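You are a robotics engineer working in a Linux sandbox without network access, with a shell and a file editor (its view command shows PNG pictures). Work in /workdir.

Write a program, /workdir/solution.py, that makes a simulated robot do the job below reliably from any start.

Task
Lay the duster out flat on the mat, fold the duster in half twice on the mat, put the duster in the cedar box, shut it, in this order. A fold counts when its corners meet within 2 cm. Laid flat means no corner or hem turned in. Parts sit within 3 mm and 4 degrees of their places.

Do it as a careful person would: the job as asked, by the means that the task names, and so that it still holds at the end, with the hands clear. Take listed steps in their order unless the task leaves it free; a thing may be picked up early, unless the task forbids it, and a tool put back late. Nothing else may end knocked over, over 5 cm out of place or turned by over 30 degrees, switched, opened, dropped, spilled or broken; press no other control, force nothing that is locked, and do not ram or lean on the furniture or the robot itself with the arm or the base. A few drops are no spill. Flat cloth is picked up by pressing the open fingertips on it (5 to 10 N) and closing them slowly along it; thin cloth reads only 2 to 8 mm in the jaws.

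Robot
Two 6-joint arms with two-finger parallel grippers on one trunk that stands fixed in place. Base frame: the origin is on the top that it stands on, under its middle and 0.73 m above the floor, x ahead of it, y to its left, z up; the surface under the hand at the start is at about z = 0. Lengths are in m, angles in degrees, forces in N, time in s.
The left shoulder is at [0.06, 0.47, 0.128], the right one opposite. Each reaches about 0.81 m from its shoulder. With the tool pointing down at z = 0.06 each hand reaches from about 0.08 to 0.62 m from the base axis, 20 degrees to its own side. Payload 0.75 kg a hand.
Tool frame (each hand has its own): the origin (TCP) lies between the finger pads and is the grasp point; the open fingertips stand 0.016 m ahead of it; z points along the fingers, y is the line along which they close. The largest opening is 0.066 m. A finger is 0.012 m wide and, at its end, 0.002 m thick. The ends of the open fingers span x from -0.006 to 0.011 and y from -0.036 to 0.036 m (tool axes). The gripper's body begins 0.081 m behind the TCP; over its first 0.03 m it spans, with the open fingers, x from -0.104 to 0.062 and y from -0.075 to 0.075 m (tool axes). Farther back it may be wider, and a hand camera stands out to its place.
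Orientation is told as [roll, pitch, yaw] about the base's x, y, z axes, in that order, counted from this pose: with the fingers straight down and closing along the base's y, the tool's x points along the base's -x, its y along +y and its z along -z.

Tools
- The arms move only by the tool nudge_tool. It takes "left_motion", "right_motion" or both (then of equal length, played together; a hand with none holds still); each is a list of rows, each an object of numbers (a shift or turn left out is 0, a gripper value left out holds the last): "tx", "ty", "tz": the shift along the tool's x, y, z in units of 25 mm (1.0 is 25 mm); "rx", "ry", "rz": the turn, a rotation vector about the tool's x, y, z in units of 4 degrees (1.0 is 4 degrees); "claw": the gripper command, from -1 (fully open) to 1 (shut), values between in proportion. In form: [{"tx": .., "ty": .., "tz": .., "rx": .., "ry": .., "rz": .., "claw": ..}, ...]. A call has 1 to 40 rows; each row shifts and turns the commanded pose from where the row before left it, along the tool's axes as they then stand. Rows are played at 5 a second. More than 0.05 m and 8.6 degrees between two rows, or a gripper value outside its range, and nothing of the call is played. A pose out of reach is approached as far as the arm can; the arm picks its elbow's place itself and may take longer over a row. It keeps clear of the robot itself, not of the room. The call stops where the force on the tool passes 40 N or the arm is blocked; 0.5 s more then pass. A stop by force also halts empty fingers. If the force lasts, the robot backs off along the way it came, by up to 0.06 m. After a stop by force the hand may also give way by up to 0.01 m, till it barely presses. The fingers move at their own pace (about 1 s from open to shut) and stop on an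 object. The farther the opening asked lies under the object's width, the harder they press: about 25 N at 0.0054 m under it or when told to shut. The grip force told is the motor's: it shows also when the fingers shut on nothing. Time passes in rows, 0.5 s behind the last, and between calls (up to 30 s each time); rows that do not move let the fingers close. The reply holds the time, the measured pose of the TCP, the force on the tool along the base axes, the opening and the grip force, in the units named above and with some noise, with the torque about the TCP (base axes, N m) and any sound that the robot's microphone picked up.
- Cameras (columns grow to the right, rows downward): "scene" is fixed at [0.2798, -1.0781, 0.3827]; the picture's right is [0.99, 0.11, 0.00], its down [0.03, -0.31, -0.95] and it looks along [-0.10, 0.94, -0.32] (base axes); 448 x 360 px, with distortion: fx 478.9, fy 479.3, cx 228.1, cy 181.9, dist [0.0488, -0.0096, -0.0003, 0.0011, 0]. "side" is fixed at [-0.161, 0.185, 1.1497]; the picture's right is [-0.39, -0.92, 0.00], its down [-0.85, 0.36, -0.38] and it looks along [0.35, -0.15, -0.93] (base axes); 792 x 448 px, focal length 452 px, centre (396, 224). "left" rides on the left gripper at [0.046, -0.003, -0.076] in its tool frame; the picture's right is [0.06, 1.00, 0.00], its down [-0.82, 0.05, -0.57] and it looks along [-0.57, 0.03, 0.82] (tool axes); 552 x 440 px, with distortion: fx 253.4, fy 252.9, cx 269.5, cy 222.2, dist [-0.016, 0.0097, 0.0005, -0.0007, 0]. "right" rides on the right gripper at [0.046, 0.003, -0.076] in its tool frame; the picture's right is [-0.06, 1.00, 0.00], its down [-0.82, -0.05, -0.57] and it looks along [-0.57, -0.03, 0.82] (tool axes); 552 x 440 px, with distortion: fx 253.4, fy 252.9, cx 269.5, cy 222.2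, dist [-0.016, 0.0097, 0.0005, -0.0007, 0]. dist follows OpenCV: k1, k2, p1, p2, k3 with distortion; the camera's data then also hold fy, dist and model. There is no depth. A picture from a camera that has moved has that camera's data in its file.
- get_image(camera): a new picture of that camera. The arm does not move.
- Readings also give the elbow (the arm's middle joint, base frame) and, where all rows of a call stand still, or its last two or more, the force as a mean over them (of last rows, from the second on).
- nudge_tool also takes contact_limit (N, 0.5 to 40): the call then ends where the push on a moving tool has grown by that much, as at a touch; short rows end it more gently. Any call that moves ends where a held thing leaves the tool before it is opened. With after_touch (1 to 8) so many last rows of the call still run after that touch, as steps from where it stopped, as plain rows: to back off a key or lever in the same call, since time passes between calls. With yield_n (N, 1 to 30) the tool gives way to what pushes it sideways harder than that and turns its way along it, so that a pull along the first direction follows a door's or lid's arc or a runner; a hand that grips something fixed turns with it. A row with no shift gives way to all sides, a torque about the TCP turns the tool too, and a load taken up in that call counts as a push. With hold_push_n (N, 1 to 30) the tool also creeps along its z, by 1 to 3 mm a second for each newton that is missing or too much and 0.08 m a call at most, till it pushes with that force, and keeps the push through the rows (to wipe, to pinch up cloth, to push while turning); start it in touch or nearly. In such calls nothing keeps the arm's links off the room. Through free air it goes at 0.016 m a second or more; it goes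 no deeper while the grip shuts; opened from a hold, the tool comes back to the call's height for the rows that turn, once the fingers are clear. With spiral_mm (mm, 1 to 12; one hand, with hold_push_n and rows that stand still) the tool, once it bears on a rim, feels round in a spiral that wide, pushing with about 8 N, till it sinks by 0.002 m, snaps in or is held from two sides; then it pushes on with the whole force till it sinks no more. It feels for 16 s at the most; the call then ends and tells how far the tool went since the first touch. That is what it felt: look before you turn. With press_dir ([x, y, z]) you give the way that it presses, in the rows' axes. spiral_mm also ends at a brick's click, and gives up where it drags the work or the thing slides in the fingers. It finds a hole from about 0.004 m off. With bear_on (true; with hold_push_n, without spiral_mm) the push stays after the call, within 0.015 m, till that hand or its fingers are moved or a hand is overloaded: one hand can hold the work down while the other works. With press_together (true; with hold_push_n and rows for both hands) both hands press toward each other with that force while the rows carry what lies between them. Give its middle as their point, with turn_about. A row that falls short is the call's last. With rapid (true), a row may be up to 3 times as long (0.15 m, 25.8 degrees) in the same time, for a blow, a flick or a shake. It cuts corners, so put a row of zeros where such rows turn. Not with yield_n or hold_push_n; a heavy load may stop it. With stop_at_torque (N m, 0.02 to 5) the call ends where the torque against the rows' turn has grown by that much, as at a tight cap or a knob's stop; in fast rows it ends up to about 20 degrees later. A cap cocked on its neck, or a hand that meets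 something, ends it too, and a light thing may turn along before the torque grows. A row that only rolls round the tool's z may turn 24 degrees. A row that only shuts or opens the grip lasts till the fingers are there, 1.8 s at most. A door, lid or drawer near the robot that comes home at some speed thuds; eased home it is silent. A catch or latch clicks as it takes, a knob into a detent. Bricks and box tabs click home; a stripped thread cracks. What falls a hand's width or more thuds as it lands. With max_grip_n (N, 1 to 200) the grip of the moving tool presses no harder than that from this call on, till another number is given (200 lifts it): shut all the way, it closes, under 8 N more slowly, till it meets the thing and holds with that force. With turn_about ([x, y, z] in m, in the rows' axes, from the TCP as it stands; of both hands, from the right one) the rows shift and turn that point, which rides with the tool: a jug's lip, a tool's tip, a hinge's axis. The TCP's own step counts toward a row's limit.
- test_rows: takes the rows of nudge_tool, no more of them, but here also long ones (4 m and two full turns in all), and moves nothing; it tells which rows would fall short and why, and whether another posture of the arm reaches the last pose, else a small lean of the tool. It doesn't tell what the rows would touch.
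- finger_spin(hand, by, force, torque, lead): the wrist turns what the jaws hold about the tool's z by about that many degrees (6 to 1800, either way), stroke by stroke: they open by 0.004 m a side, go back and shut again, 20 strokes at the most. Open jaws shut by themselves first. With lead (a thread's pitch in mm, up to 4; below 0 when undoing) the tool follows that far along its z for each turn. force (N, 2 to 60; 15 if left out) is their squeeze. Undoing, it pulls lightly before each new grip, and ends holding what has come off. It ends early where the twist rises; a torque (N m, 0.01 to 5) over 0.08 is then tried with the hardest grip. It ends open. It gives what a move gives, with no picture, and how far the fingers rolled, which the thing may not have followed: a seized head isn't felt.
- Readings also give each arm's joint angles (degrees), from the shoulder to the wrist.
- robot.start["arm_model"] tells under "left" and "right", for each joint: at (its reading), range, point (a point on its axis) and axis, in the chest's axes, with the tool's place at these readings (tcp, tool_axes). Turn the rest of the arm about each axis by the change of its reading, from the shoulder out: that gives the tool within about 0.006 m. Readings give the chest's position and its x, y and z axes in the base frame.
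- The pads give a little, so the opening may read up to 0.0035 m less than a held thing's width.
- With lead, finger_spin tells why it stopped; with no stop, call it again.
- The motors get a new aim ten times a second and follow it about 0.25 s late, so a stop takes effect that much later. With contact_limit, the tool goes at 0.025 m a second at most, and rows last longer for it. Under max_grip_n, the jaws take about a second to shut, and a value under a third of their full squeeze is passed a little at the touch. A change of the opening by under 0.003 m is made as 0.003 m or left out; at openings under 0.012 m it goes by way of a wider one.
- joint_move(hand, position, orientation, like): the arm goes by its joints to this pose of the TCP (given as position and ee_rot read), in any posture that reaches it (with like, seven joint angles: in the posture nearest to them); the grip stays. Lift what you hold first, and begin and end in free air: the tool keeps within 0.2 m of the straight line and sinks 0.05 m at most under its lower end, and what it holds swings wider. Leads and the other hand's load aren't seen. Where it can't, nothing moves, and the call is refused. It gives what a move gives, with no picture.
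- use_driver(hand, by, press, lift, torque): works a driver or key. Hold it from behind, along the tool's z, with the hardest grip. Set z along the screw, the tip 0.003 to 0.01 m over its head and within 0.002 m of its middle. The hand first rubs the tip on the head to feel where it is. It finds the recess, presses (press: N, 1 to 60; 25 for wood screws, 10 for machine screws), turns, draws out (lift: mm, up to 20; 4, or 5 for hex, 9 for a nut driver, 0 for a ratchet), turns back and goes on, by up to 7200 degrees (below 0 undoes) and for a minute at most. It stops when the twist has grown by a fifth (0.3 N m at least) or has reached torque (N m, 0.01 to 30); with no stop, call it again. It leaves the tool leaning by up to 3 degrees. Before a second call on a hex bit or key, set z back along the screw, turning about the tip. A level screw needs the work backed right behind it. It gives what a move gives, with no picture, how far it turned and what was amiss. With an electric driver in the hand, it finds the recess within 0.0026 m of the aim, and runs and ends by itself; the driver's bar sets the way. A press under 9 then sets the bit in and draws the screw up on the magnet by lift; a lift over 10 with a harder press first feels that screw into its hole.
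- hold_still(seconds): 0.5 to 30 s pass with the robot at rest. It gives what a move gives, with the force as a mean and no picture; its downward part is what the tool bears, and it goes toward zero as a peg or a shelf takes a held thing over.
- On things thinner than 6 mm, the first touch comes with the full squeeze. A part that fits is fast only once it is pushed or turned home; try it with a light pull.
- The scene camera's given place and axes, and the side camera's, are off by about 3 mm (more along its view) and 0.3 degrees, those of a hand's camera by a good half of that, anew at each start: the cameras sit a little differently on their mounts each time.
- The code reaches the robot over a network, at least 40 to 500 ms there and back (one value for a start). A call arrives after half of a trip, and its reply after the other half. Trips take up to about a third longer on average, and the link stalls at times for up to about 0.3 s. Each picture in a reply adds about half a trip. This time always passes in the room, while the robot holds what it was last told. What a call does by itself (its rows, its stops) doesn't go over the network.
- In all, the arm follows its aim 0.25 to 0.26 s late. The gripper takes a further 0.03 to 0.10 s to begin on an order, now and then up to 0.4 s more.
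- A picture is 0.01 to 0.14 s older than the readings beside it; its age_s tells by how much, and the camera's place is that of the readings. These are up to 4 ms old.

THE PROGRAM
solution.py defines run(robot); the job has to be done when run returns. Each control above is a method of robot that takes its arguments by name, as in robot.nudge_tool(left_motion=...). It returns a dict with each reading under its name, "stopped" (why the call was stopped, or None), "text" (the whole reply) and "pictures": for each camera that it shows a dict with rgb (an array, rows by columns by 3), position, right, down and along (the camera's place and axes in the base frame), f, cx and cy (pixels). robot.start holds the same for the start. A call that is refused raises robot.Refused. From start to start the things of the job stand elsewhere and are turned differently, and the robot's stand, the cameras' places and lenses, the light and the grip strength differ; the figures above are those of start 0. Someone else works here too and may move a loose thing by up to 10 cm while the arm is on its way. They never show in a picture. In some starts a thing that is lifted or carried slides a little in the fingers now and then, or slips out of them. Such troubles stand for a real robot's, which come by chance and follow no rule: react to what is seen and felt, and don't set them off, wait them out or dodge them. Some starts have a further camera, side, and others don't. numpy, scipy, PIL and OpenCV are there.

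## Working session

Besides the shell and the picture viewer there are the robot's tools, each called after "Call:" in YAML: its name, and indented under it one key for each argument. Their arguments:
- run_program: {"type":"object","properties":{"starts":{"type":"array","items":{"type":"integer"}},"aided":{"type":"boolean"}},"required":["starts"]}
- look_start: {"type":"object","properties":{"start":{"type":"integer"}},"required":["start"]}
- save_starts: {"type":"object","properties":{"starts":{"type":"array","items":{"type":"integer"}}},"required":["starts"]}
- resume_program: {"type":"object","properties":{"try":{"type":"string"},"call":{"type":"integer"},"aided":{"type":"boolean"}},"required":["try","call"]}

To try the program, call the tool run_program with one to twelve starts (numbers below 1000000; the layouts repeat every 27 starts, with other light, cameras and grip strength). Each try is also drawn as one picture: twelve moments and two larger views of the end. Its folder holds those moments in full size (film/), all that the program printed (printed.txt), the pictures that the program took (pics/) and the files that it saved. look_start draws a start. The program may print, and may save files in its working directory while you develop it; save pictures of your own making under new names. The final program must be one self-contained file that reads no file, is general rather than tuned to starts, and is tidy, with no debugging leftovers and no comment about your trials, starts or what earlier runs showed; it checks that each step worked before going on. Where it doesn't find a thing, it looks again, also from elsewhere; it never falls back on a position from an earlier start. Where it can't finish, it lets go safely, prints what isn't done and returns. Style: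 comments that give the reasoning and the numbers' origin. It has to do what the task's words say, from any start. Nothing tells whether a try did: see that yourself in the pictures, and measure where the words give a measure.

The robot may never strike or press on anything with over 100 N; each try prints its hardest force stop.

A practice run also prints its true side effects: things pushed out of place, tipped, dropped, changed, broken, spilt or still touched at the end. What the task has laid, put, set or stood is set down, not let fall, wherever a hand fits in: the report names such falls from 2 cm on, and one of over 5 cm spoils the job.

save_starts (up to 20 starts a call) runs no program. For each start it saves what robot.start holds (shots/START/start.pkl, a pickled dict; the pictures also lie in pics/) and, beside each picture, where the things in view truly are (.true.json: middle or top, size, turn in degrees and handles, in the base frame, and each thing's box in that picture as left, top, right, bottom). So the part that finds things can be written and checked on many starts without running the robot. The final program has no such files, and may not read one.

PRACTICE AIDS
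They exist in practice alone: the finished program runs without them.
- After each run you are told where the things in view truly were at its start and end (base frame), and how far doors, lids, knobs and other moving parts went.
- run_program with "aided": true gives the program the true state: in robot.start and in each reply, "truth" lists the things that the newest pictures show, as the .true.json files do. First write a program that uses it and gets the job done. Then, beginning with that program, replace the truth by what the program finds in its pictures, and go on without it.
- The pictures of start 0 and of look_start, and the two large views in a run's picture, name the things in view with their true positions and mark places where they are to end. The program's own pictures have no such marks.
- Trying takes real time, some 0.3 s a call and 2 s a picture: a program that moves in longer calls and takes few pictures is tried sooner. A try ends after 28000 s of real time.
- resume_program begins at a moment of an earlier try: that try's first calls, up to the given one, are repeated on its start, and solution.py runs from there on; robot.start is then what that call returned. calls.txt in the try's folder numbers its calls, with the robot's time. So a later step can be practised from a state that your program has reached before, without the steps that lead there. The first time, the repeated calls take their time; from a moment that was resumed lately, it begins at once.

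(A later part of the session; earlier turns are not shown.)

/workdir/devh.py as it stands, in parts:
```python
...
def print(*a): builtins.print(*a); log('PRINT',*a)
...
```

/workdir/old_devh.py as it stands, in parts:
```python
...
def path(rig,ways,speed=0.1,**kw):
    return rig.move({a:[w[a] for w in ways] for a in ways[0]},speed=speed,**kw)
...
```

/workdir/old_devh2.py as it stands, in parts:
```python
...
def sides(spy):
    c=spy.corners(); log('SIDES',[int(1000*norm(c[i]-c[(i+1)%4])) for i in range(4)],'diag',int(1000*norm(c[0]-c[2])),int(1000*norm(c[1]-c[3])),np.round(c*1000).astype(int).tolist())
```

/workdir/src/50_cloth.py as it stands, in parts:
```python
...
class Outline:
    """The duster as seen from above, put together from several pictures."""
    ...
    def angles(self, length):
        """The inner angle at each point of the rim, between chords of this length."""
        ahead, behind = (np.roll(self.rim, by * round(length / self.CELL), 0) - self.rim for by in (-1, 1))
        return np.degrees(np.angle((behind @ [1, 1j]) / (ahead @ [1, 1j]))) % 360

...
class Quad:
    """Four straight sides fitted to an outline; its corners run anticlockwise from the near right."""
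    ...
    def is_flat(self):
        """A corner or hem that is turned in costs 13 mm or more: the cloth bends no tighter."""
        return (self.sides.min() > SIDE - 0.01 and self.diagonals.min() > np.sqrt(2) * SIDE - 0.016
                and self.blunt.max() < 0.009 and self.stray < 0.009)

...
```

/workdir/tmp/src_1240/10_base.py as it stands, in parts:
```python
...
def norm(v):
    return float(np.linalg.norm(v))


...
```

```bash
cd /workdir && cat src/50_cloth.py src/58_scout.py src/80_lid.py
```

```text
# ---------------------------------------------------------------- seeing the duster

SIDE = 0.27     # the duster's edge
# Its outline along x and y: flat, folded once and folded twice.
SQUARE, STRIP, PACKET = (SIDE, SIDE), (SIDE, SIDE / 2), (SIDE / 2, SIDE / 2)


def behind_fingers(points, camera, tool):
    """Which of these points the open fingers hide from their own hand's camera."""
    eye = (inverse(tool) @ camera)[:3, 3]
    rays = (points - camera[:3, 3]) @ tool[:3, :3]
    share = (np.sign(rays[..., 1]) * FULL_OPENING / 2 - eye[1]) / (rays[..., 1] + 1e-9)
    x, back = eye[0] + share * rays[..., 0], TIP_AHEAD - eye[2] - share * rays[..., 2]
    # A finger's inner face is a triangle that widens toward the palm; 4 mm are added all round.
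    return (back > -0.004) & (x < 0.013 + 0.32 * back) & ((x > -0.005 - 0.2 * back) | (back > 0.06))


def sight_quality(points, view, camera, tool):
    """How steeply a hand's camera looks down on these points; 0 where it does not see them."""
    pixels = view.project(points, camera)
    inside = np.all((pixels > 3) & (pixels < np.array(view.rgb.shape[1::-1]) - 4), axis=-1)
    steep = (camera[2, 3] - points[..., 2]) / np.linalg.norm(points - camera[:3, 3], axis=-1)
    return np.where(inside & (steep > 0.6) & ~behind_fingers(points, camera, tool), steep, 0)


def hues(view):
    """Two images: how orange each pixel is, and whether it is too vivid to be cedar.

    With the mat taken as grey, the log of red over green is 0.6 on the duster and 0.35 to 0.6 on
    the wood.  Green over blue tells them apart, but for the box's walls, and those are dim.
    """
    red, green, blue = np.moveaxis((view.rgb + 3) / view.arm.grey, 2, 0)
    return np.log(red / green), (np.log(green / blue) > 0.58) & (red - blue > 0.8)


class Outline:
    """The duster as seen from above, put together from several pictures."""

    CELL = 0.002

    def __init__(self, middle, height, wooden):
        self.chart, self.height = Chart(middle, 1.0, self.CELL), height
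        self.points = np.dstack([self.chart.places, np.full(self.chart.places.shape[:2], height)])
        self.wooden = wooden(self.chart.places)
        self.quality = np.zeros(self.wooden.shape)
        self.orange = np.zeros(self.wooden.shape, bool)
        self.mask = None

    def add(self, view):
        """Takes over the cells that this picture shows more steeply than those before it."""
        quality = sight_quality(self.points, view, view.pose, view.tool)
        orange, vivid = (self.chart.draw(view, image, self.height) for image in hues(view))
        orange = np.where(self.wooden, vivid > 0.5, orange > 0.3)
        self.orange = np.where(quality > self.quality, orange, self.orange)
        self.quality = np.maximum(quality, self.quality)
        cloth = grow(shrink(self.orange, 1), 1)
        # Parts that a finger cuts apart in the picture still belong together.
        labels, count = ndimage.label(cloth | (grow(cloth, 20) & (self.quality == 0)))
        sizes = np.bincount(labels[cloth], minlength=count + 1)
        big_enough = sizes.max() * self.CELL ** 2 > 0.03 * SIDE ** 2
        self.mask = ndimage.binary_fill_holes(cloth & (labels == sizes.argmax())) if big_enough else None

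    def unseen(self):
        """Points that may be cloth and have not been in a picture."""
        blank = (self.quality == 0) & ~self.mask
        return self.points[blank & grow(blank & grow(self.mask, 2), 20)]

    def close(self):
        """Traces the rim in steps of 2 mm, anticlockwise."""
        contours = cv2.findContours(self.mask.astype(np.uint8), cv2.RETR_EXTERNAL, cv2.CHAIN_APPROX_NONE)[0]
        rim = self.chart.places[tuple(max(contours, key=len)[:, 0, ::-1].T)]
        rim = ndimage.gaussian_filter1d(rim, 0.8, axis=0, mode="wrap")
        if cv2.contourArea(rim.astype(np.float32), oriented=True) < 0:
            rim = rim[::-1]
        rim = np.vstack([rim, rim[:1]])
        way = np.r_[0, np.cumsum(np.linalg.norm(np.diff(rim, axis=0), axis=1))]
        steps = np.arange(0, way[-1], self.CELL)
        self.rim = np.stack([np.interp(steps, way, rim[:, axis]) for axis in (0, 1)], 1)
        self.middle = self.chart.places[self.mask].mean(0)
        self.openness = self.mask.sum() * self.CELL ** 2 / SIDE ** 2
        self.depth = ndimage.distance_transform_edt(self.mask) * self.CELL
        return self

    def inside(self, places):
        """How far these places lie inside the rim."""
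        return self.chart.at(self.depth, np.asarray(places, float))

    def arms_at(self, index, length):
        """The directions in which the rim runs on from a point, forward and backward."""
        steps = round(length / self.CELL)
        return [unit(self.rim[(index + by) % len(self.rim)] - self.rim[index]) for by in (steps, -steps)]

    def angles(self, length):
        """The inner angle at each point of the rim, between chords of this length."""
        ahead, behind = (np.roll(self.rim, by * round(length / self.CELL), 0) - self.rim for by in (-1, 1))
        return np.degrees(np.angle((behind @ [1, 1j]) / (ahead @ [1, 1j]))) % 360

    def corners(self):
        """The indices of the rim's outward corners."""
        angles = (self.angles(0.012) + self.angles(0.026)) / 2
        sharpest = angles == ndimage.minimum_filter1d(angles, 17, mode="wrap")
        return np.flatnonzero(sharpest & (angles < 150))

    def docked(self, index):
        """How much is missing of a corner's tip, going by the rim between 18 and 44 mm from it."""
        normals, offsets = [], []
        for steps in (np.arange(9, 23), -np.arange(9, 23)):
            points = self.rim[(index + steps) % len(self.rim)]
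            normals.append(np.linalg.svd(points - points.mean(0))[2][1])
            offsets.append(normals[-1] @ points.mean(0))
        return np.linalg.norm(self.rim - np.linalg.lstsq(normals, offsets, rcond=None)[0], axis=1).min()

    def stretch_of_rim(self, first, last):
        return self.rim[(first + np.arange((last - first) % len(self.rim) + 1)) % len(self.rim)]

    def hems(self):
        """Straight runs of the rim that may be whole hems, as (doubt, first index, last index)."""
        corners, found = self.corners(), []
        # A clean corner is square both close up and farther in; a pleated one is a narrow tail.
        skew = (np.abs(self.angles(0.026) - 90) + np.abs(self.angles(0.06) - 90)) / 2
        for first in corners:
            for last in corners:
                run = self.stretch_of_rim(first, last)
                length = norm(run[-1] - run[0])
                if not 0.6 * SIDE < length < 1.08 * SIDE or len(run) * self.CELL > 1.15 * length:
                    continue
                bow = np.abs((run - run[0]) @ across(unit(run[-1] - run[0]))).max()
                doubt = abs(length - SIDE) / 0.025 + bow / 0.015 + skew[[first, last]].sum() / 45
                found.append((float(doubt), first, last))
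        return sorted(found)


class Quad:
    """Four straight sides fitted to an outline; its corners run anticlockwise from the near right."""

    def __init__(self, outline):
        self.outline, rim = outline, outline.rim
        corners = cv2.boxPoints(cv2.minAreaRect((rim * 1000).astype(np.float32))).astype(float) / 1000
        corners = np.array(sorted(corners, key=lambda corner: bearing(corner - corners.mean(0))))
        for reach in (0.02, 0.012, 0.006, 0.004):
            normals, offsets = [], []
            for start, end in zip(corners, np.roll(corners, -1, 0)):
                inward = across(unit(end - start))
                share, off = (rim - start) @ (end - start) / norm(end - start) ** 2, (rim - start) @ inward
                near = (np.abs(share - 0.5) < 0.42) & (np.abs(off) < reach)
                slope, offset = np.polyfit(share[near], off[near], 1) if near.sum() > 15 else (0, 0)
                normals.append(across(unit(end - start + slope * inward)))
                offsets.append(normals[-1] @ (start + offset * inward))
            corners = np.array([np.linalg.lstsq([normals[i - 1], normals[i]], [offsets[i - 1], offsets[i]],
                                                rcond=None)[0] for i in range(4)])
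        self.corners, self.middle = corners, corners.mean(0)
        self.sides = np.linalg.norm(np.roll(corners, -1, 0) - corners, axis=1)
        self.diagonals = np.linalg.norm(corners[2:] - corners[:2], axis=1)
        # How far the cloth falls short of each corner, and how far its rim strays from the sides.
        self.blunt = np.linalg.norm(rim[:, None] - corners, axis=2).min(0)
        self.docked = np.array([outline.docked(index)
                                for index in np.linalg.norm(rim[:, None] - corners, axis=2).argmin(0)])
        self.stray = np.abs((rim @ np.array(normals).T - offsets).min(1)).max()

    def at(self, ahead, left):
        """The point at these shares (0 to 1) of the way from the near side and from the right one."""
        return vec((1 - ahead) * (1 - left), ahead * (1 - left), ahead * left, (1 - ahead) * left) @ self.corners

    def is_flat(self):
        """A corner or hem that is turned in costs 13 mm or more: the cloth bends no tighter."""
        return (self.sides.min() > SIDE - 0.01 and self.diagonals.min() > np.sqrt(2) * SIDE - 0.016
                and self.blunt.max() < 0.009 and self.stray < 0.009)

    def is_folded(self, length, width):
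        """Whether all layers lie on one oblong; corners 2 cm apart would add 1 cm or more to it."""
        excess = self.sides - [length, width, length, width]
        return excess.max() < 0.012 and excess.min() > -0.02 and self.blunt.max() < 0.018 and self.stray < 0.014
# ---------------------------------------------------------------- looking about

# Fingertip poses (x, y, z, yaw, lean).  The first list scans the bench in front of the robot; the
# others count from the mat's middle and differ in every joint, so that each offset shows.
SCAN = [(0.24, -0.22, 0.24, 20, -25), (0.32, -0.08, 0.2, 45, -10), (0.38, -0.32, 0.24, 20, -20),
        (0.2, -0.3, 0.24, 80, 0)]
SIGHTS = {"right": [(0.04, -0.03, 0.2, 110, -10), (0.11, 0.01, 0.08, 60, 10), (0.04, -0.07, 0.1, -20, 0),
                    (0.04, -0.17, 0.16, 50, 20), (0.1, -0.05, 0.15, 0, -15), (0.06, 0.0, 0.14, 80, 0)],
          "left": [(0.14, 0.33, 0.24, -90, -10), (0.02, 0.31, 0.2, -80, 15), (0.06, 0.15, 0.12, -140, 0),
                   (0.04, 0.13, 0.08, -70, 15), (0.06, 0.15, 0.13, 0, -10), (0.1, 0.13, 0.15, -45, 0),
                   (0.08, 0.18, 0.16, -100, 10)]}
ENOUGH_SIGHTS = 5


def side_of(arm):
    return np.sign(arm.shoulder[1])


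def resting_pose(arm):
    """High up, clear of the mat and of the other arm."""
    return tip_pose(vec(0.27, 0.27 * side_of(arm), 0.2), attitude(-50 * side_of(arm)))


class Scout:
    """Moves the hands' cameras about to find the mat, the box, its lid and the duster."""

    def __init__(self, rig):
        self.rig = rig
        self.calibration = Calibration(rig)
        self.views = [arm.view for arm in rig.arms]

    def on_mat(self, x, y):
        return (self.calibration.mat @ vec(x, y, 0, 1))[:2]

    def from_mat(self, places):
        return (places - self.calibration.mat[:2, 3]) @ self.calibration.mat[:2, :2]

    def wooden(self, places):
        """The side of the bench beyond the mat's left edge, where the box has its place."""
        return self.from_mat(places)[..., 1] > MAT_SIZE / 2 + 0.008

    def look_from(self, arm, pose):
        """A picture from this pose, with the other hand out of the way; None if it cannot get there."""
        rig, other = self.rig, self.rig.other(arm)
        if not arm.reaches(pose):
            return None
        goals = {arm: pose}
        if side_of(other) * other.tip[1] < 0.22:
            goals[other] = resting_pose(other)
            if not rig.allows(rig.route(goals)):
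                rig.travel({other: goals.pop(other)})
        if not rig.allows(rig.route(goals)):
            return None
        rig.travel(goals)
        self.views.append(rig.look(arm))
        return arm.view

    def calibrate(self):
        def sight(arm, place, z, yaw, lean):
            view = self.look_from(arm, tip_pose(vec(place, z), attitude(yaw, lean)))
            return view is not None and self.calibration.add(view)

        if not any(sight(self.rig.right, vec(x, y), *rest) for x, y, *rest in SCAN):
            raise Trouble("the mat is not in sight")
        for arm in (self.rig.right, self.rig.left):
            for x, y, *rest in SIGHTS[arm.name]:
                if self.calibration.count(arm) < ENOUGH_SIGHTS:
                    sight(arm, self.calibration.mat[:2, 3] + (x, y), *rest)
            if self.calibration.count(arm) < 3:
                raise Trouble(f"the {arm.name} hand's camera does not make out the mat")
        self.balance_colours()

    def balance_colours(self):
        """The mat is grey, and so tells each camera's colour cast."""
        points = np.pad(Chart(self.on_mat(0, 0), 0.36, 0.01).places, ((0, 0), (0, 0), (0, 1)))
        for view in self.views:
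            view.pose = view.arm.camera_pose(view.angles, view.told)
        for arm in self.rig.arms:
            colours = [sample(view.rgb, view.project(points))[sight_quality(points, view, view.pose, view.tool) > 0]
                       for view in self.views if view.arm is arm]
            arm.grey = np.median(np.vstack(colours), axis=0) + 3

    def likely_places(self, vivid):
        """Where the pictures so far show most of the duster's colour, or of the wood's; then the rest."""
        chart = Chart((0.25, 0), 1.5, 0.01)
        points = np.dstack([chart.places, np.full(chart.places.shape[:2], 0.02)])
        left = (np.abs(chart.places[..., 0] - 0.24) < 0.24) & (np.abs(chart.places[..., 1]) < 0.6)
        for _ in range(8):
            seen = hits = 0
            for view in self.views:
                orange, bright = hues(view)
                shown = sight_quality(points, view, view.pose, view.tool) > 0
                seen = seen + shown
                hits = hits + shown * (chart.draw(view, (orange > 0.28) & (bright == vivid), 0.02) > 0.5)
            promise = blur(hits / np.maximum(seen, 1) + 0.05 * (seen == 0), 5)
            place = chart.places[np.unravel_index(np.argmax(np.where(left, promise, -1)), left.shape)]
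            left &= np.linalg.norm(chart.places - place, axis=2) > 0.1
            yield place

    def look_down(self, arm, place, height):
        """A picture from straight over a place, with the fingers leaning out of the way."""
        for turn in (90, 60, 30):
            pose = tip_pose(UP * height, attitude(-turn * side_of(arm), -25))
            camera = pose @ inverse(arm.view.tool) @ arm.view.pose
            view = self.look_from(arm, shifted(pose, vec(place - camera[:2, 3], 0)))
            if view is not None:
                return view
        return None

    def find(self, name, seen_in, guesses):
        """What seen_in makes of a picture from straight over the thing."""
        for place in itertools.chain(guesses, self.likely_places(vivid=False)):
            for _ in range(3):
                view = self.look_down(self.rig.left, place, 0.17)
                found = view and seen_in(view)
                if not found:
                    break
                if norm(found[0] - place) < 0.025:
                    return found
                place = found[0]
        raise Trouble(f"the {name} is not in sight")

    def view_of(self, wanted):
        """A picture that shows as much of these points as one can, as steeply as it can."""
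        wanted = wanted[::max(1, len(wanted) // 300)]
        middle = wanted.mean(0)[:2]
        arm = self.rig.left if self.from_mat(middle)[1] > 0.17 else self.rig.right
        mount, now, options = inverse(arm.view.tool) @ arm.view.pose, arm.pose, []
        shifts = (-0.12, -0.06, 0, 0.06, 0.12)
        for yaw, lean, x, y, z in itertools.product((0, 45, 90), (-28, -10, 10), shifts, shifts, (0.17, 0.23, 0.3)):
            pose = tip_pose(vec(middle + (x, y), z), attitude(-yaw * side_of(arm), lean))
            quality = sight_quality(wanted, arm.view, pose @ mount, pose)
            effort = 0.1 * norm(pose[:3, 3] - now[:3, 3]) + 0.03 * norm(rotvec_of(pose[:3, :3].T @ now[:3, :3]))
            options.append(((quality > 0).mean() + 0.5 * quality.mean() - effort, pose))
        options = (pose for _, pose in sorted(options, key=lambda option: -option[0]) if arm.reaches(pose))
        for pose in itertools.islice(options, 12):
            view = self.look_from(arm, pose)
            if view is not None:
                return view
        return None

    def duster(self, guess=None, radius=0.19, height=0.003):
        """The duster's whole outline, traced at this height."""
        for place in itertools.chain([] if guess is None else [guess], self.likely_places(vivid=True)):
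            outline = Outline(place, height, self.wooden)
            wanted = outline.points[np.linalg.norm(outline.chart.places - place, axis=2) < radius]
            for _ in range(5):
                view = self.view_of(wanted)
                if view is not None:
                    outline.add(view)
                if view is None or outline.mask is None:
                    break
                wanted = outline.unseen()
                if len(wanted) == 0:
                    break
            if outline.mask is not None:
                return outline.close()
        raise Trouble("the duster is not in sight")
# ---------------------------------------------------------------- the lid

class Shut:
    """A plan: the left hand takes the lid by its knob and sets it into the box's mouth."""

    def __init__(self, arm, lid, height, box, hand_yaw):
        self.arm = arm
        self.lid = pose_of(vec(lid[0], height), spin("z", lid[1]))
        self.seat = pose_of(vec(box[0], LID_ON_BOX), spin("z", lid[1] + wrap(box[1] - lid[1], 90)))
        self.grasp = tip_pose(vec(lid[0], height + 0.003), attitude(hand_yaw))

    def way(self, held):
        """The hand's poses for a lid that lies at 'held' in its axes; the lid's plug clears the rim."""
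        return [pose_of(vec(lid[:2, 3], height), lid[:3, :3]) @ inverse(held)
                for lid, height in ((self.lid, 0.1), (self.seat, 0.1), (self.seat, LID_ON_BOX))]

    def before(self):
        return {self.arm: shifted(self.grasp, 0.035 * UP)}

    def stages(self, rig):
        return approach(rig, self.before()) + [{self.arm: pose}
                                               for pose in [self.grasp] + self.way(inverse(self.grasp) @ self.lid)]

    def holds_knob(self):
        return abs(self.arm.width - KNOB_WIDTH) < 0.004

    def take(self, rig):
        """Where the lid then lies in the hand's axes; None if the knob was not there."""
        arm = self.arm
        come_to(rig, self.before(), 0.05)
        # The hand's camera sees the knob to the last, in case the lid has been moved meanwhile.
        knob = knob_in(rig.look(arm), self.lid[:2, 3], self.lid[2, 3])
        if knob is None or norm(knob - self.lid[:2, 3]) > 0.004:
            return None
        rig.sink_toward(arm, self.grasp, (0.015, 0.005, 0.0))
        rig.jaws([arm], 0.0, rows=6)
        if not self.holds_knob():
            return None
        held = inverse(arm.pose) @ self.lid
        held[1, 3] = 0.0                    # the jaws centre the knob between them
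        return held

    def carry(self, rig):
        arm, held = self.arm, self.take(rig)
        if held is not None:
            *high, seat = self.way(held)
            if not rig.move({arm: high}, speed=0.11) and self.holds_knob():
                rig.sink_toward(arm, seat, (0.022, 0.016, 0.012, 0.009))
            self.set_down(rig)
        rig.jaws([arm], 0.05, rows=4)
        rise(rig, [arm], 0.13)

    def set_down(self, rig):
        """Sinks in steps of 2.5 mm until the lid is borne by what is under it."""
        arm, idle = self.arm, None
        while self.holds_knob() and tip_of(arm.aim)[2] > LID_ON_BOARD - 0.005:
            rig.play({arm: [(shifted(arm.aim, -0.0025 * UP), None)] + [(None, None)] * 3})
            idle = arm.force[2] if idle is None else min(idle, arm.force[2])
            if arm.force[2] > idle + 4.5:
                break
```

```bash
cd /workdir && cat devh.py exp.py build.py; ls runs | tail -30; cat sheet.py outv.py cornv.py
```

```text
import os, pickle, builtins, time, traceback
np.set_printoptions(precision=4,suppress=True,linewidth=200,legacy='1.25')
LOG=open('log.txt','a',buffering=1)
def log(*a): builtins.print(*a,file=LOG)
def print(*a): builtins.print(*a); log('PRINT',*a)
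START=int(os.getcwd().split('start')[-1].split('_')[0])
mm=lambda x: np.round(np.asarray(x,float)*1000).astype(int).tolist()
class Spy:
    """wraps the robot: logs every call and keeps pictures"""
    def __init__(s,robot): s.r=robot; s.start=robot.start; s.Refused=robot.Refused; s.n=0; s.calls=0; s.truth={t['name']:t for t in robot.start.get('truth',[])}; s.last=robot.start; s.job=None; s.tag=''; s.outs=0; s.kind='start'; s.tests=0
    def __getattr__(s,name):
        def call(**kw):
            r=getattr(s.r,name)(**kw); s.calls+=1
            for t in r.get('truth',[]): s.truth[t['name']]=t
            if name=='get_image':
                s.n+=1; pic=dict(r['pictures'][kw['camera']]); pic['rgb']=cv2.imencode('.png',pic['rgb'])[1]; j=s.job
                pickle.dump(dict(cam=kw['camera'],pic=pic,read={k:v for k,v in s.last.items() if k not in('pictures','truth')},truth=dict(s.truth),tag=s.tag,model=s.start['arm_model'],
                    errors={a.name:a.errors for a in j.rig.arms} if j else None,grey={a.name:a.grey for a in j.rig.arms} if j else None,mat=j.scout.calibration.mat if j else None),open('look%03d.pkl'%s.n,'wb'))
                log(' #%d look %d %s'%(s.calls,s.n,kw['camera']),s.tag)
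            elif name=='test_rows':
                s.tests+=1
                if 'short' in r['text']: log(' #%d test'%s.calls,r['text'][:260].replace('\n',' | '))
            elif 'left_position' in r:
                s.last=r
                for h in('left','right'):
                    if h+'_motion' in kw or kw.get('hand')==h:
                        log(' #%d t%.1f'%(s.calls,r['t']),h[0],len(kw.get(h+'_motion',[])),r[h+'_position'],r[h+'_ee_rot'],'F',r.get(h+'_mean force',r[h+'_ft_force']),'w',r[h+'_width'],r[h+'_finger_force'],{k:v for k,v in kw.items() if 'motion' not in k} or '',('STOP '+r['stopped'][:110]) if r['stopped'] else '',[l[:150] for l in r['text'].split('\n') if 'short' in l or 'sound' in l or 'heard' in l] or '')
            return r
        return call
    def mine(s,P):
        m=s.job.scout.calibration.mat
        return (np.asarray(P,float)-[0.158,-0.131,0])@(spin('z',wrap(bearing(m[:3,0]),90))).T+m[:3,3]
    def corners(s): return s.mine(s.truth['duster']['own_corners']) if 'duster' in s.truth else None
    def now(s): return 't%.0f #%d'%(s.last.get('t',0),s.calls)
SPY=None
def patch(owner,name):
    def deco(f):
        old=getattr(owner,name); setattr(owner,name,lambda *a,**k: f(old,*a,**k)); return f
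    return deco
@patch(Outline,'add')
def _(old,o,view): o.__dict__.setdefault('looks',[]).append(SPY.n); return old(o,view)
@patch(Quad,'__init__')
def _(old,q,o):
    old(q,o); SPY.outs+=1; c=SPY.corners(); d=SPY.truth.get('duster',{})
    tr=''
    if c is not None: tr='true sides %s diag %s open %s top %s'%(mm([norm((c[i]-c[(i+1)%4])[:2]) for i in range(4)]),mm([norm((c[0]-c[2])[:2]),norm((c[1]-c[3])[:2])]),d['lies_open'],d['top_z'])
    log('QUAD',SPY.outs,SPY.kind,SPY.now(),'open %.2f'%o.openness,'mid',mm(q.middle),'sides',mm(q.sides),'diag',mm(q.diagonals),'blunt',mm(q.blunt),'dock',mm(q.docked*10),'stray',mm(q.stray),tr)
    pickle.dump(dict(rim=o.rim,truth=c,tag=SPY.kind,looks=o.looks,open=o.openness,height=o.height,quad=q.corners,duster=d,call=SPY.calls),open('out%03d.pkl'%SPY.outs,'wb'))
def mark(pts):
    f='out%03d.pkl'%SPY.outs; o=pickle.load(open(f,'rb')); o['marks']=pts; pickle.dump(o,open(f,'wb'))
@patch(Job,'next_move')
def _(old,job,o,*a):
    log('HEMS',[(round(d,1),int(norm(o.rim[a]-o.rim[b])*1000),int(bearing(o.rim[b]-o.rim[a]))) for d,a,b in o.hems()[:4]])
    kind,plan=old(job,o,*a); SPY.kind=kind; return kind,plan
_ff=first_feasible
def first_feasible(rig,makers,wooden=None):
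    t0=time.process_time(); n=[0]; k=SPY.tests
    def count():
        for m in makers: n[0]+=1; yield m
    p=_ff(rig,count(),wooden); log('PLAN',type(p).__name__,'tried',n[0],'tests',SPY.tests-k,'cpu %.1f'%(time.process_time()-t0),mm(getattr(p,'end',0)))
    if hasattr(p,'grips'): mark([g.spot for g in p.grips.values()])
    return p
@patch(Lay,'carry')
def _(old,p,rig,*a):
    ok=old(p,rig,*a); log('ACT',SPY.kind,ok,mm([a.width*10 for a in p.grips]),SPY.now())
    if not ok: SPY.kind+='-x'
    return ok
@patch(Wipe,'carry')
def _(old,p,rig): old(p,rig); log('ACT',SPY.kind,SPY.now())
@patch(Job,'fold')
def _(old,job,q,folds,*a): SPY.kind='F1' if folds is first_folds else 'F2'; log('STEP',SPY.kind,SPY.now()); return old(job,q,folds,*a)
@patch(Job,'stow')
def _(old,job,q): SPY.kind='box'; log('STEP stow',SPY.now()); return old(job,q)
@patch(Job,'shut')
def _(old,job): log('STEP shut',SPY.now()); return old(job)
@patch(Stow,'take')
def _(old,p,rig):
    mark([p.corner]); ok=old(p,rig); log('ACT beak',ok,p.arm.width,mm(p.arm.tip-vec(p.corner,0)),SPY.now()); return ok
@patch(Shut,'take')
def _(old,p,rig):
    h=old(p,rig); log('ACT knob',h is not None,p.arm.width,SPY.now()); return h
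@patch(Scout,'find')
def _(old,s,name,*a):
    f=old(s,name,*a); t=SPY.truth.get('cedar '+name); log('FOUND',name,np.round(f[0]*1000,1),np.round(f[1:],4),(np.round(SPY.mine(t['centre'])*1000,1),t['yaw'],t['tilt']) if t else '',SPY.now()); return f
@patch(Scout,'calibrate')
def _(old,s):
    old(s); c=s.calibration; log('CAL',[c.count(a) for a in s.rig.arms],mm(c.mat[:2,3]),round(bearing(c.mat[:3,0]),1),[a.grey for a in s.rig.arms],SPY.now())
    pickle.dump(({a.name:a.errors for a in s.rig.arms},c.mat,SPY.start['arm_model'],{a.name:a.grey for a in s.rig.arms}),open('/workdir/tmp/cal%d.pkl'%START,'wb'))
@patch(Job,'__init__')
def _(old,job,robot): old(job,robot); SPY.job=job
def TP(x,y,z,yaw,lean=0): return tip_pose(vec(x,y,z),attitude(yaw,lean))
def rejob(boot='cal'):
    errors,mat,model,*grey=pickle.load(open('/workdir/tmp/%s%d.pkl'%(boot,START),'rb'))
    st=dict(SPY.start)
    if 'left_position' not in st: st.update(SPY.hold_still(seconds=0.5))
    st['arm_model']=model; SPY.start=st; SPY.last=st; job=Job(SPY); job.scout.calibration.mat=mat
    for a in job.rig.arms: a.errors=errors[a.name]; a.grey=grey[0][a.name] if grey else None; a.view.pose=a.camera_pose(a.view.angles,a.view.told); a.view.tool=a.pose
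    return job
def shot(cam='scene',tag=''):
    SPY.tag=tag; SPY.get_image(camera=cam); SPY.tag=''
_run=run
def main(): _run(SPY)
def run(robot):
    global SPY
    SPY=Spy(robot)
    try: main()
    except Exception: log('CRASH',traceback.format_exc())
    log('END',SPY.now())
_pinch=pinch
def pinch(rig,grips,bite,push):
    fold=SPY.kind[0]=='F'; c0=SPY.corners()
    ok=_pinch(rig,grips,bite,push)
    if fold and c0 is not None:
        SPY.tag='pinched'; rig.look(rig.right); SPY.tag=''
        c=SPY.corners(); o=np.argsort(c0[:,0]+0.1*c0[:,1])
        log('PINCHED',[(mm((a.tip-vec(g.spot,0))*10),round(np.degrees(np.arcsin(a.pose[2,1])),1)) for a,g in grips.items()],[(a.width,SPY.last[a.name+'_finger_force']) for a in grips],'spots',mm([g.spot for g in grips.values()]),'corners',mm(c0[o,:2]),'moved',mm((c-c0)[o,:2]))
    return ok
@patch(Rig,'follow')
def _(old,rig,stages,**k):
    r=old(rig,stages,**k)
    if SPY.kind[0]=='F' and holding(rig.arms) and SPY.corners() is not None:
        shot(tag='held'); c=SPY.corners(); log('HELD',mm([a.tip for a in rig.arms]),[a.width for a in rig.arms],mm(c))
    return r

def gaps():
    c=SPY.corners(); return mm([norm(c[i]-c[j]) for i,j in ((0,1),(1,2),(2,3),(3,0),(0,2),(1,3))])
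PUSH=6
def f2(rig,strip,place):
    hems, crease = strip.at(0.5, 0), strip.at(0.5, 1)
    along = unit(crease - hems); b=bearing(along)
    grips={rig.left:Grip(crease-0.024*along,attitude(b+180,36)),rig.right:Grip(hems+0.02*along,attitude(b,36))}
    end=place+vec(0.09,0.03)
    yield lambda: Lay(grips,0.064,0.13,end-vec(0.175,0),end,wrap(90-b))
def main():
    job=rejob(); rig=job.rig; job.last_seen=job.place
    q=Quad(job.look(0.17,0.005)); SPY.kind='F2'
    plan=first_feasible(rig,f2(rig,q,job.place),job.scout.wooden)
    plan.carry(rig,0.12,PUSH); rig.jaws(rig.arms,0.03,rows=4); rise(rig,rig.arms)
    Quad(job.look(0.17,0.005)); log('GAPS',gaps())
import sys,glob
def lib(upto='99'): return '\n\n'.join(open(f).read() for f in sorted(glob.glob('/workdir/src/[0-9]*.py')) if f.split('/')[-1][:2]<=upto)
if __name__=='__main__':
    s=lib(sys.argv[1] if len(sys.argv)>1 else '99')
    for f in sys.argv[2:]: s+='\n\n'+open(f).read()
    open('/workdir/solution.py','w').write(s); compile(s,'solution.py','exec')
041_start0
042_start1
042_start2
042_start3
042_start4
042_start5
042_start6
043_start0
044_start0
045_start0
046_start0
047_start0
048_start0
049_start12
049_start13
049_start14
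049_start15
049_start16
049_start17
049_start18
049_start19
049_start20
049_start21
049_start22
049_start23
050_start19
051_start19
052_start19
053_start19
054_start19
# sheet.py RUN cols size start... : one row (or more) per start
from outv import *
run,cols,size=sys.argv[1],int(sys.argv[2]),float(sys.argv[3]); ims=[];labs=[]
ds=sorted(glob.glob('runs/%s_start*'%run),key=lambda d:int(d.split('start')[-1]))
for d in ds:
    if sys.argv[4:] and d.split('start')[-1] not in sys.argv[4:]: continue
    r=[outim(f,size,1590//cols) for f in sorted(glob.glob(d+'/out*.pkl'))]
    ims+=[x[0] for x in r]; labs+=[x[1] for x in r]
    while len(ims)%cols: ims.append(ims[-1]*0); labs.append('')
mont(ims,'tmp/a.png',cols,1,labs)
from topv import *
def outim(f,size=0.46,px_=256):
    o=pickle.load(open(f,'rb')); run=f.rsplit('/',1)[0]; mid=(o['rim'].min(0)+o['rim'].max(0))/2; cell=size/px_; h=o['height']
    ch=Chart(mid,size,cell); P=np.dstack([ch.places,np.full(ch.places.shape[:2],h)]); Q=np.zeros(P.shape[:2]); im=np.zeros(P.shape,np.uint8)
    for n in o['looks']:
        v=loadview('%s/look%03d.pkl'%(run,n)); q=sight_quality(P,v,v.pose,v.tool); b=q>Q; Q[b]=q[b]; im[b]=np.nan_to_num(ch.draw(v,v.raw,h))[b][:,::-1]
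    px=lambda p: tuple(int(x) for x in np.round((np.asarray(p)[:2]-ch.origin)/cell)[::-1])
    for p in o['rim'][::4]:
        x,y=px(p)
        if 0<=x<im.shape[1] and 0<=y<im.shape[0]: im[y,x]=(255,255,255)
    if o['truth'] is not None:
        for i,c in enumerate(o['truth']): cv2.circle(im,px(c),3,(255,0,0),1); cv2.putText(im,str(i),(px(c)[0]+4,px(c)[1]),0,0.4,(255,0,0),1)
    for p in o.get('marks',[]): cv2.drawMarker(im,px(p),(0,0,0),cv2.MARKER_CROSS,8,1)
    return im,'%s/%d %s %.2f'%(run.split('start')[-1],int(f[-7:-4]),o['tag'],o['open']),o,px
if __name__=='__main__':
    cols=int(sys.argv[1]); r=[outim(f,float(sys.argv[2]),1590//cols) for f in sys.argv[3:]]; mont([x[0] for x in r],'tmp/a.png',cols,1,[x[1] for x in r])
# cornv.py out*.pkl : zoomed corners
from topv import *
def corners(f,size=0.07,n=195):
    o=pickle.load(open(f,'rb')); run=f.rsplit('/',1)[0]; vs=[loadview('%s/look%03d.pkl'%(run,k)) for k in o['looks']]; out=[]
    for p in o['quad']:
        ch=Chart(p+0.01*unit(o['quad'].mean(0)-p),size,size/n); P=np.dstack([ch.places,np.full(ch.places.shape[:2],o['height'])]); Q=np.zeros(P.shape[:2]); im=np.zeros(P.shape,np.uint8)
        for v in vs:
            q=sight_quality(P,v,v.pose,v.tool); b=q>Q; Q[b]=q[b]; im[b]=np.nan_to_num(ch.draw(v,v.raw,o['height']))[b][:,::-1]
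        px=lambda p: tuple(int(x) for x in np.round((np.asarray(p)[:2]-ch.origin)/ch.cell)[::-1])
        for r in o['rim']: cv2.circle(im,px(r),0,(255,255,255),1)
        z=''
        for c in (o['truth'] if o['truth'] is not None else []):
            cv2.circle(im,px(c),3,(255,0,0),1)
            if norm(c[:2]-p)<0.05: z+=' z%d'%(c[2]*1000+.5)
        out.append((im,f.split('start')[-1][:-4]+z))
    return out
if __name__=='__main__':
    r=sum([corners(f) for f in sys.argv[1:]],[]); mont([x[0] for x in r],'tmp/a.png',8,1,[x[1] for x in r])
```

```bash
cd /workdir && python3 sheet.py 049 11 0.46 12 13 14 15 16 17 18 19 20 21 22 23 && python3 -c "
from PIL import Image; print(Image.open('tmp/a.png').size)"; cat src/30_view.py | head -90
```

```text
(1595, 2030)
# ---------------------------------------------------------------- pictures

def sample(image, pixels):
    """The image's values at an array of (column, row) places; NaN outside of it."""
    flat = pixels.reshape(-1, 2).astype(np.float32)
    count = len(flat)
    flat = np.vstack([flat, np.zeros((-count % 1000, 2), np.float32)]).reshape(-1, 1000, 2)
    values = cv2.remap(image, flat, None, cv2.INTER_LINEAR, borderValue=(np.nan,) * 3)
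    return values.reshape(-1, *image.shape[2:])[:count].reshape(pixels.shape[:-1] + image.shape[2:])


def disc(radius):
    return cv2.getStructuringElement(cv2.MORPH_ELLIPSE, (2 * radius + 1,) * 2)


def grow(mask, radius):
    return cv2.dilate(mask.astype(np.uint8), disc(radius)) > 0


def shrink(mask, radius):
    return ~grow(~mask, radius)


def blur(image, sigma):
    return cv2.GaussianBlur(image.astype(np.float32), (0, 0), sigma)


class View:
    """A picture with its camera's true pose."""

    def __init__(self, picture, arm=None):
        self.rgb = blur(picture["rgb"], 0.7)
        self.focal = vec(picture["f"], picture.get("fy", picture["f"]))
        self.middle = vec(picture["cx"], picture["cy"])
        self.distortion = vec(picture.get("dist", np.zeros(5)))
        left, _, right = np.linalg.svd(np.array([picture[k] for k in ("right", "down", "along")]).T)
        self.told = self.pose = pose_of(picture["position"], left @ right)
        self.arm = arm
        if arm is not None:
            self.angles, self.tool = arm.angles, arm.pose
            self.pose = arm.camera_pose(self.angles, self.told)

    def project(self, points, pose=None):
        pose = self.pose if pose is None else pose
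        q = (points - pose[:3, 3]) @ pose[:3, :3]
        x, y = (q[..., i] / np.maximum(q[..., 2], 1e-3) for i in (0, 1))
        r2 = np.minimum(x * x + y * y, 3.0)     # the lens model holds within the picture only
        k1, k2, p1, p2, k3 = self.distortion
        k = 1 + r2 * (k1 + r2 * (k2 + r2 * k3))
        bent = np.stack([x * k + 2 * p1 * x * y + p2 * (r2 + 2 * x * x),
                         y * k + 2 * p2 * x * y + p1 * (r2 + 2 * y * y)], -1)
        pixels = np.clip(bent * self.focal + self.middle, -1e4, 1e4)
        return np.where(q[..., 2:] > 1e-3, pixels, -1e4)

    def rays(self, pixels):
        """Directions in the camera's own axes."""
        K = np.array([[self.focal[0], 0, self.middle[0]], [0, self.focal[1], self.middle[1]], [0, 0, 1]])
        flat = cv2.undistortPoints(np.asarray(pixels, float).reshape(-1, 1, 2), K, self.distortion)
        return np.c_[flat.reshape(-1, 2), np.ones(len(flat))]

    def on_level(self, pixels, height=0.0):
        return hit_level(self.pose, self.rays(pixels), height)


def hit_level(pose, rays, height=0.0):
    """Where a camera's rays meet the level at this height."""
    rays = rays @ pose[:3, :3].T
    return pose[:3, 3] + rays * ((height - pose[2, 3]) / np.minimum(rays[:, 2:], -1e-3))


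class Chart:
    """A square map of the bench seen from above: rows run along x and columns along y."""

    def __init__(self, middle, size, cell):
        self.cell = cell
        self.origin = np.asarray(middle[:2], float) - size / 2
        steps = np.arange(round(size / cell) + 1) * cell
        self.places = self.origin + np.stack(np.meshgrid(steps, steps, indexing="ij"), -1)

    def draw(self, view, image, height=0.0, pose=None):
        points = np.dstack([self.places, np.full(self.places.shape[:2], height)])
        return sample(image.astype(np.float32), view.project(points, pose))

    def at(self, layer, places):
        return sample(layer.astype(np.float32), ((places - self.origin) / self.cell)[..., ::-1])
```

View /workdir/tmp/a.png

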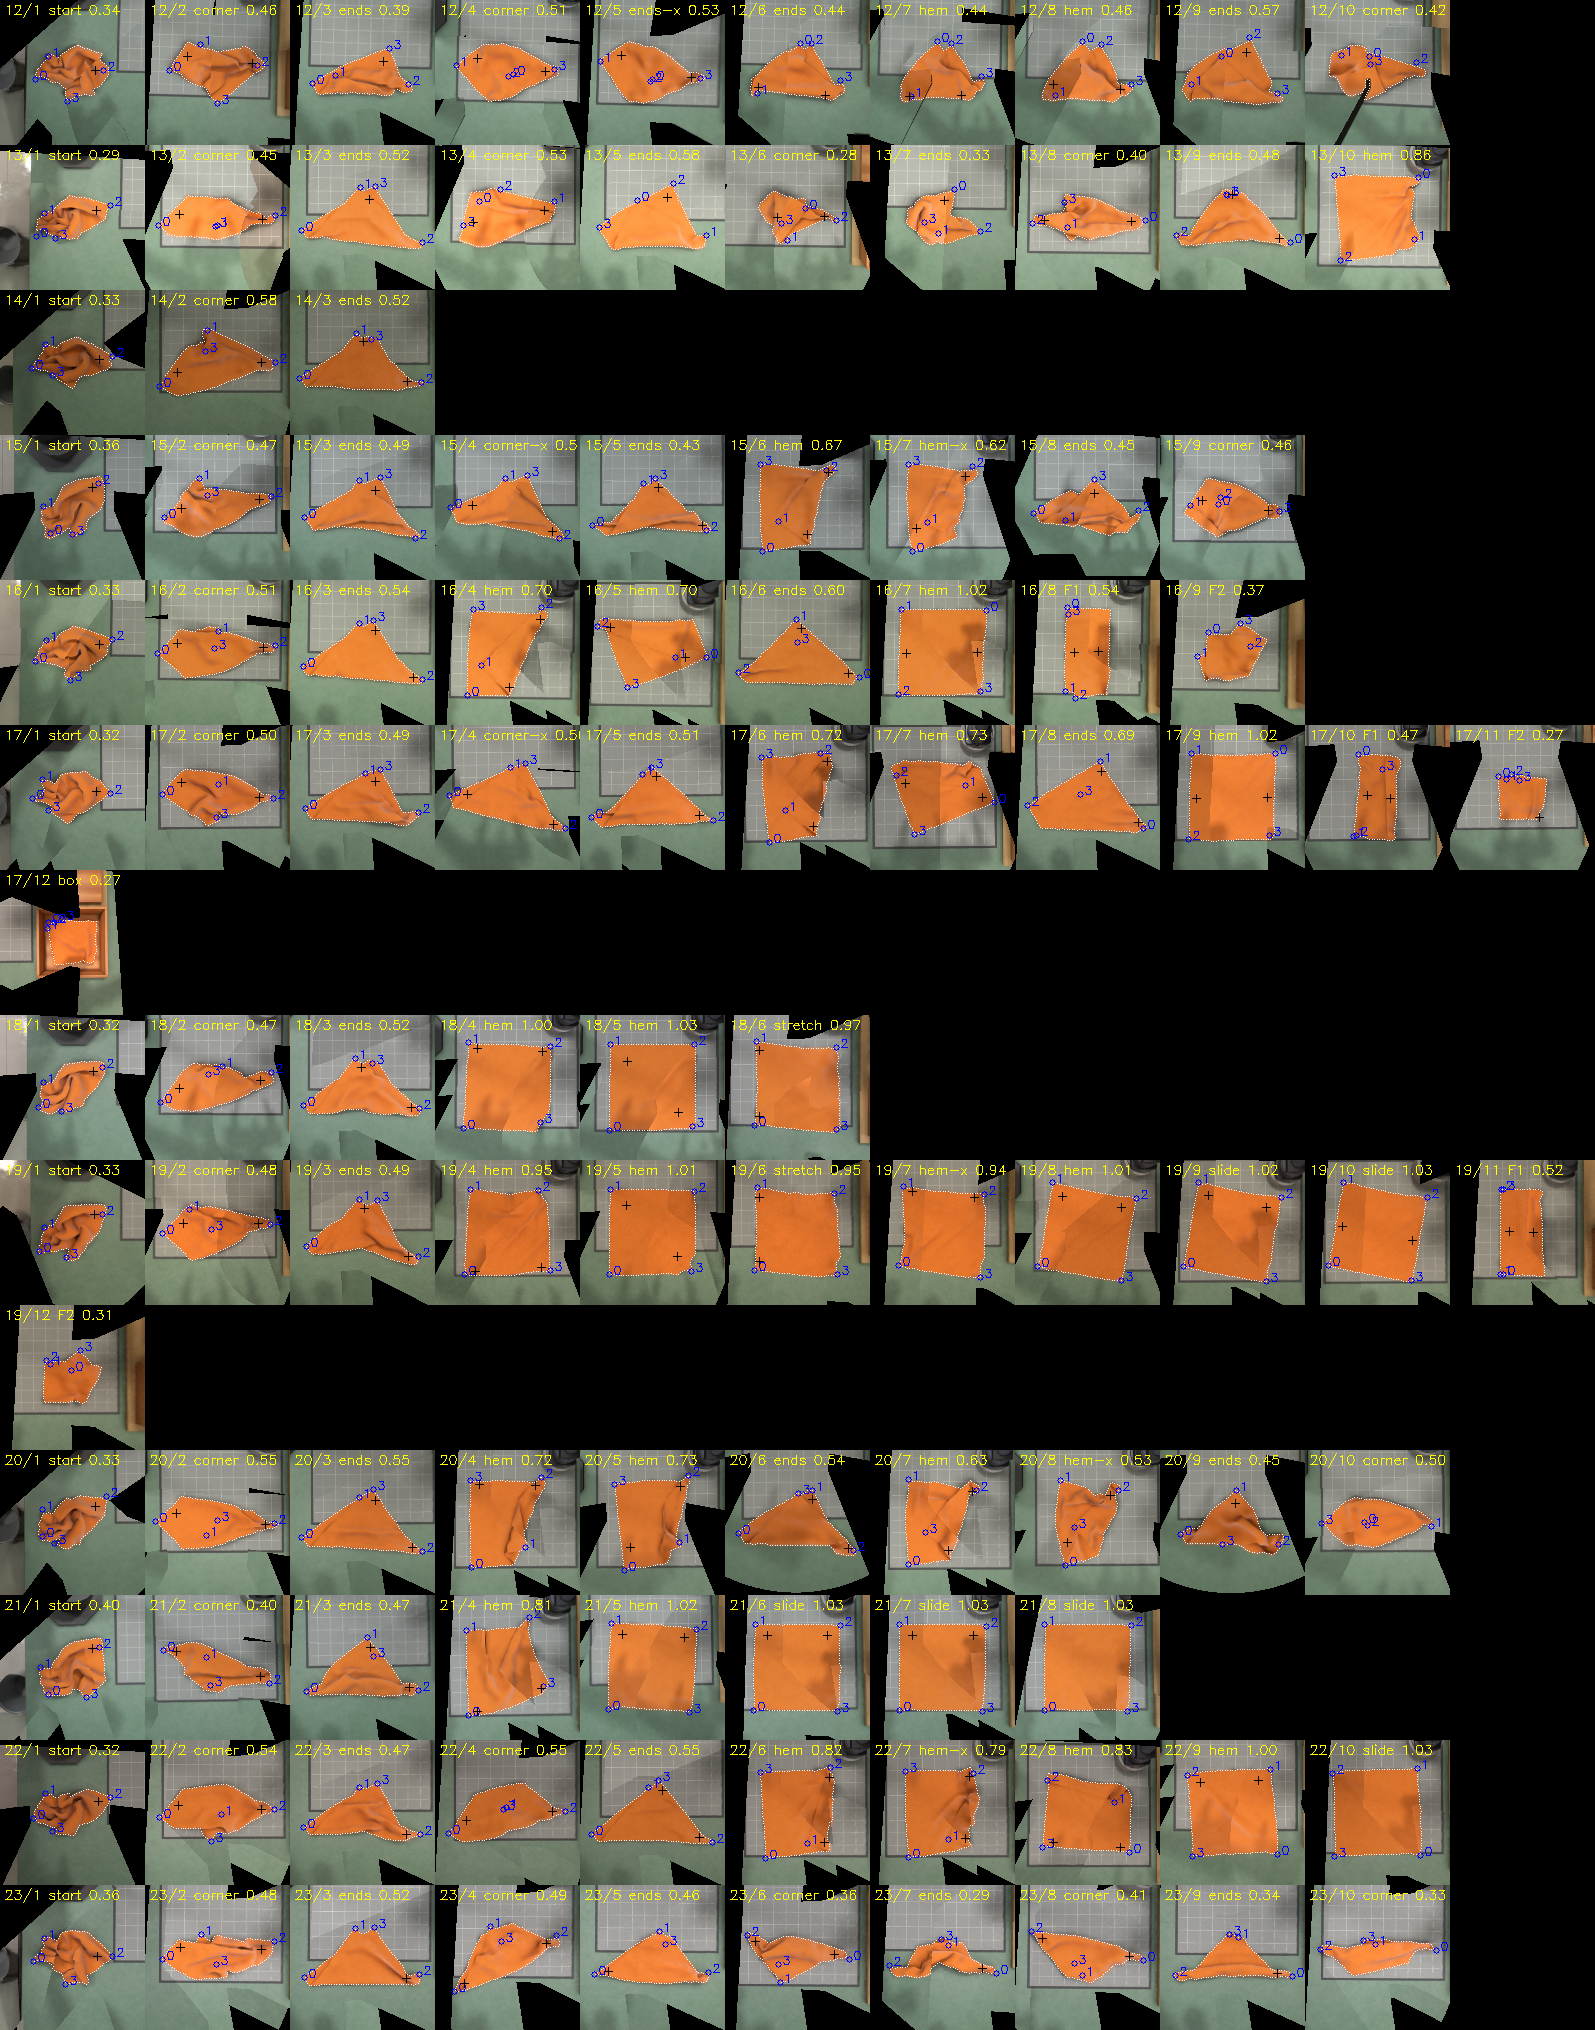

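```bash
cd /workdir && cat off.py; cat > tmp/tips.py <<'EOF'
import sys; sys.path.insert(0,'/workdir')
from off import *
import pickle,glob
for f in sorted(glob.glob('/workdir/runs/0*/out*.pkl')):
    o=pickle.load(open(f,'rb'))
    if o['open']<0.92 or o.get('truth') is None or 'quad' not in o: continue
    out=Outline.__new__(Outline); out.rim=o['rim']; q=Quad(out)
    idx=np.linalg.norm(out.rim[:,None]-q.corners,axis=2).argmin(0); n=len(out.rim)
    a=out.angles(0.01); ang=[a[(i+np.arange(-8,9))%n].min() for i in idx]
    z=[o['truth'][np.linalg.norm(o['truth'][:,:2]-c,axis=1).argmin()] for c in q.corners]
    print(f[14:-4],o['tag'][:5].ljust(5),'%.2f'%o['open'],o['duster'].get('lies_open'),q.is_flat(),'ang',np.round(ang).astype(int),'blunt',np.round(q.blunt*1000).astype(int),'z',[int(p[2]*1000+.5) for p in z],'off',[int(1000*norm(p[:2]-c)) for p,c in zip(z,q.corners)],'side',int(q.sides.min()*1000),'diag',int(q.diagonals.min()*1000),'stray',int(q.stray*1000))
EOF
python3 tmp/tips.py
```

```text
# offline access to the library
import build, pickle, glob, sys, time, warnings, json
exec(build.lib(),globals())
np.set_printoptions(precision=4,suppress=True,linewidth=180)
class FakeRobot:
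    def __init__(s,start): s.start=start
047_start0/out001 start 1.02 0.99 True ang [120  89 107  96] blunt [4 2 6 2] z [1, 9, 1, 7] off [3, 3, 7, 2] side 261 diag 382 stray 5
048_start0/out001 start 1.01 0.99 True ang [118  99 118  95] blunt [4 4 9 1] z [1, 9, 1, 7] off [2, 2, 7, 4] side 261 diag 380 stray 6
049_start16/out007 hem   1.02 0.97 True ang [111 105 130 117] blunt [3 5 6 3] z [8, 1, 11, 1] off [2, 3, 10, 0] side 266 diag 372 stray 4
049_start17/out009 hem   1.02 0.98 True ang [108 104 138 105] blunt [2 6 6 1] z [1, 1, 17, 3] off [3, 3, 18, 3] side 269 diag 377 stray 4
049_start18/out004 hem   1.00 0.97 False ang [105 105 136  98] blunt [ 1  3 36  2] z [3, 1, 1, 10] off [1, 1, 40, 4] side 264 diag 381 stray 26
049_start18/out005 hem   1.03 1.0 False ang [106 105 142 120] blunt [ 0  4 10  5] z [3, 1, 11, 1] off [3, 0, 11, 2] side 268 diag 379 stray 6
049_start18/out006 stret 0.97 0.94 False ang [114 100 140 136] blunt [ 1  1 13  5] z [2, 1, 11, 1] off [4, 7, 16, 8] side 260 diag 352 stray 8
049_start19/out004 hem   0.95 0.93 False ang [116 117 107 114] blunt [ 4 11  3 21] z [1, 1, 8, 2] off [8, 8, 3, 27] side 250 diag 364 stray 15
049_start19/out005 hem   1.01 0.99 False ang [131 115 115 125] blunt [ 6  7 16  7] z [1, 2, 1, 3] off [2, 2, 12, 4] side 263 diag 381 stray 14
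049_start19/out006 stret 0.95 0.92 False ang [110 112 120 117] blunt [ 1  3 21  6] z [1, 1, 4, 4] off [6, 4, 18, 9] side 255 diag 350 stray 15
049_start19/out007 hem-x 0.94 0.91 False ang [117 127 115 105] blunt [ 4  2 13  9] z [1, 1, 4, 4] off [3, 21, 9, 7] side 251 diag 349 stray 17
049_start19/out008 hem   1.01 0.98 True ang [106 111 119 103] blunt [3 6 5 1] z [1, 2, 9, 1] off [1, 4, 4, 4] side 266 diag 378 stray 4
049_start19/out009 slide 1.02 0.99 True ang [107 109  94 110] blunt [4 3 5 1] z [1, 2, 10, 1] off [1, 2, 6, 6] side 269 diag 379 stray 6
049_start19/out010 slide 1.03 0.99 True ang [106 106 117 117] blunt [4 4 4 2] z [1, 2, 10, 1] off [1, 3, 5, 7] side 269 diag 378 stray 6
049_start21/out005 hem   1.02 0.99 True ang [106 111 142 105] blunt [4 3 9 5] z [2, 1, 1, 1] off [2, 11, 9, 4] side 267 diag 380 stray 8
049_start21/out006 slide 1.03 1.0 True ang [105  95 139 115] blunt [3 2 9 6] z [1, 1, 1, 1] off [2, 2, 7, 3] side 271 diag 383 stray 6
049_start21/out007 slide 1.03 1.0 True ang [105 105 127 117] blunt [3 1 8 6] z [2, 1, 1, 1] off [1, 3, 5, 5] side 270 diag 385 stray 5
049_start21/out008 slide 1.03 1.0 True ang [105 105 127 116] blunt [2 1 6 6] z [2, 1, 1, 1] off [2, 2, 5, 3] side 269 diag 382 stray 4
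049_start22/out009 hem   1.00 0.97 True ang [136 115 117 120] blunt [8 3 5 3] z [1, 2, 2, 1] off [8, 4, 10, 1] side 264 diag 372 stray 6
049_start22/out010 slide 1.03 1.0 False ang [130 115 122 115] blunt [10  2  4  4] z [1, 2, 2, 1] off [8, 2, 8, 0] side 268 diag 381 stray 6
```

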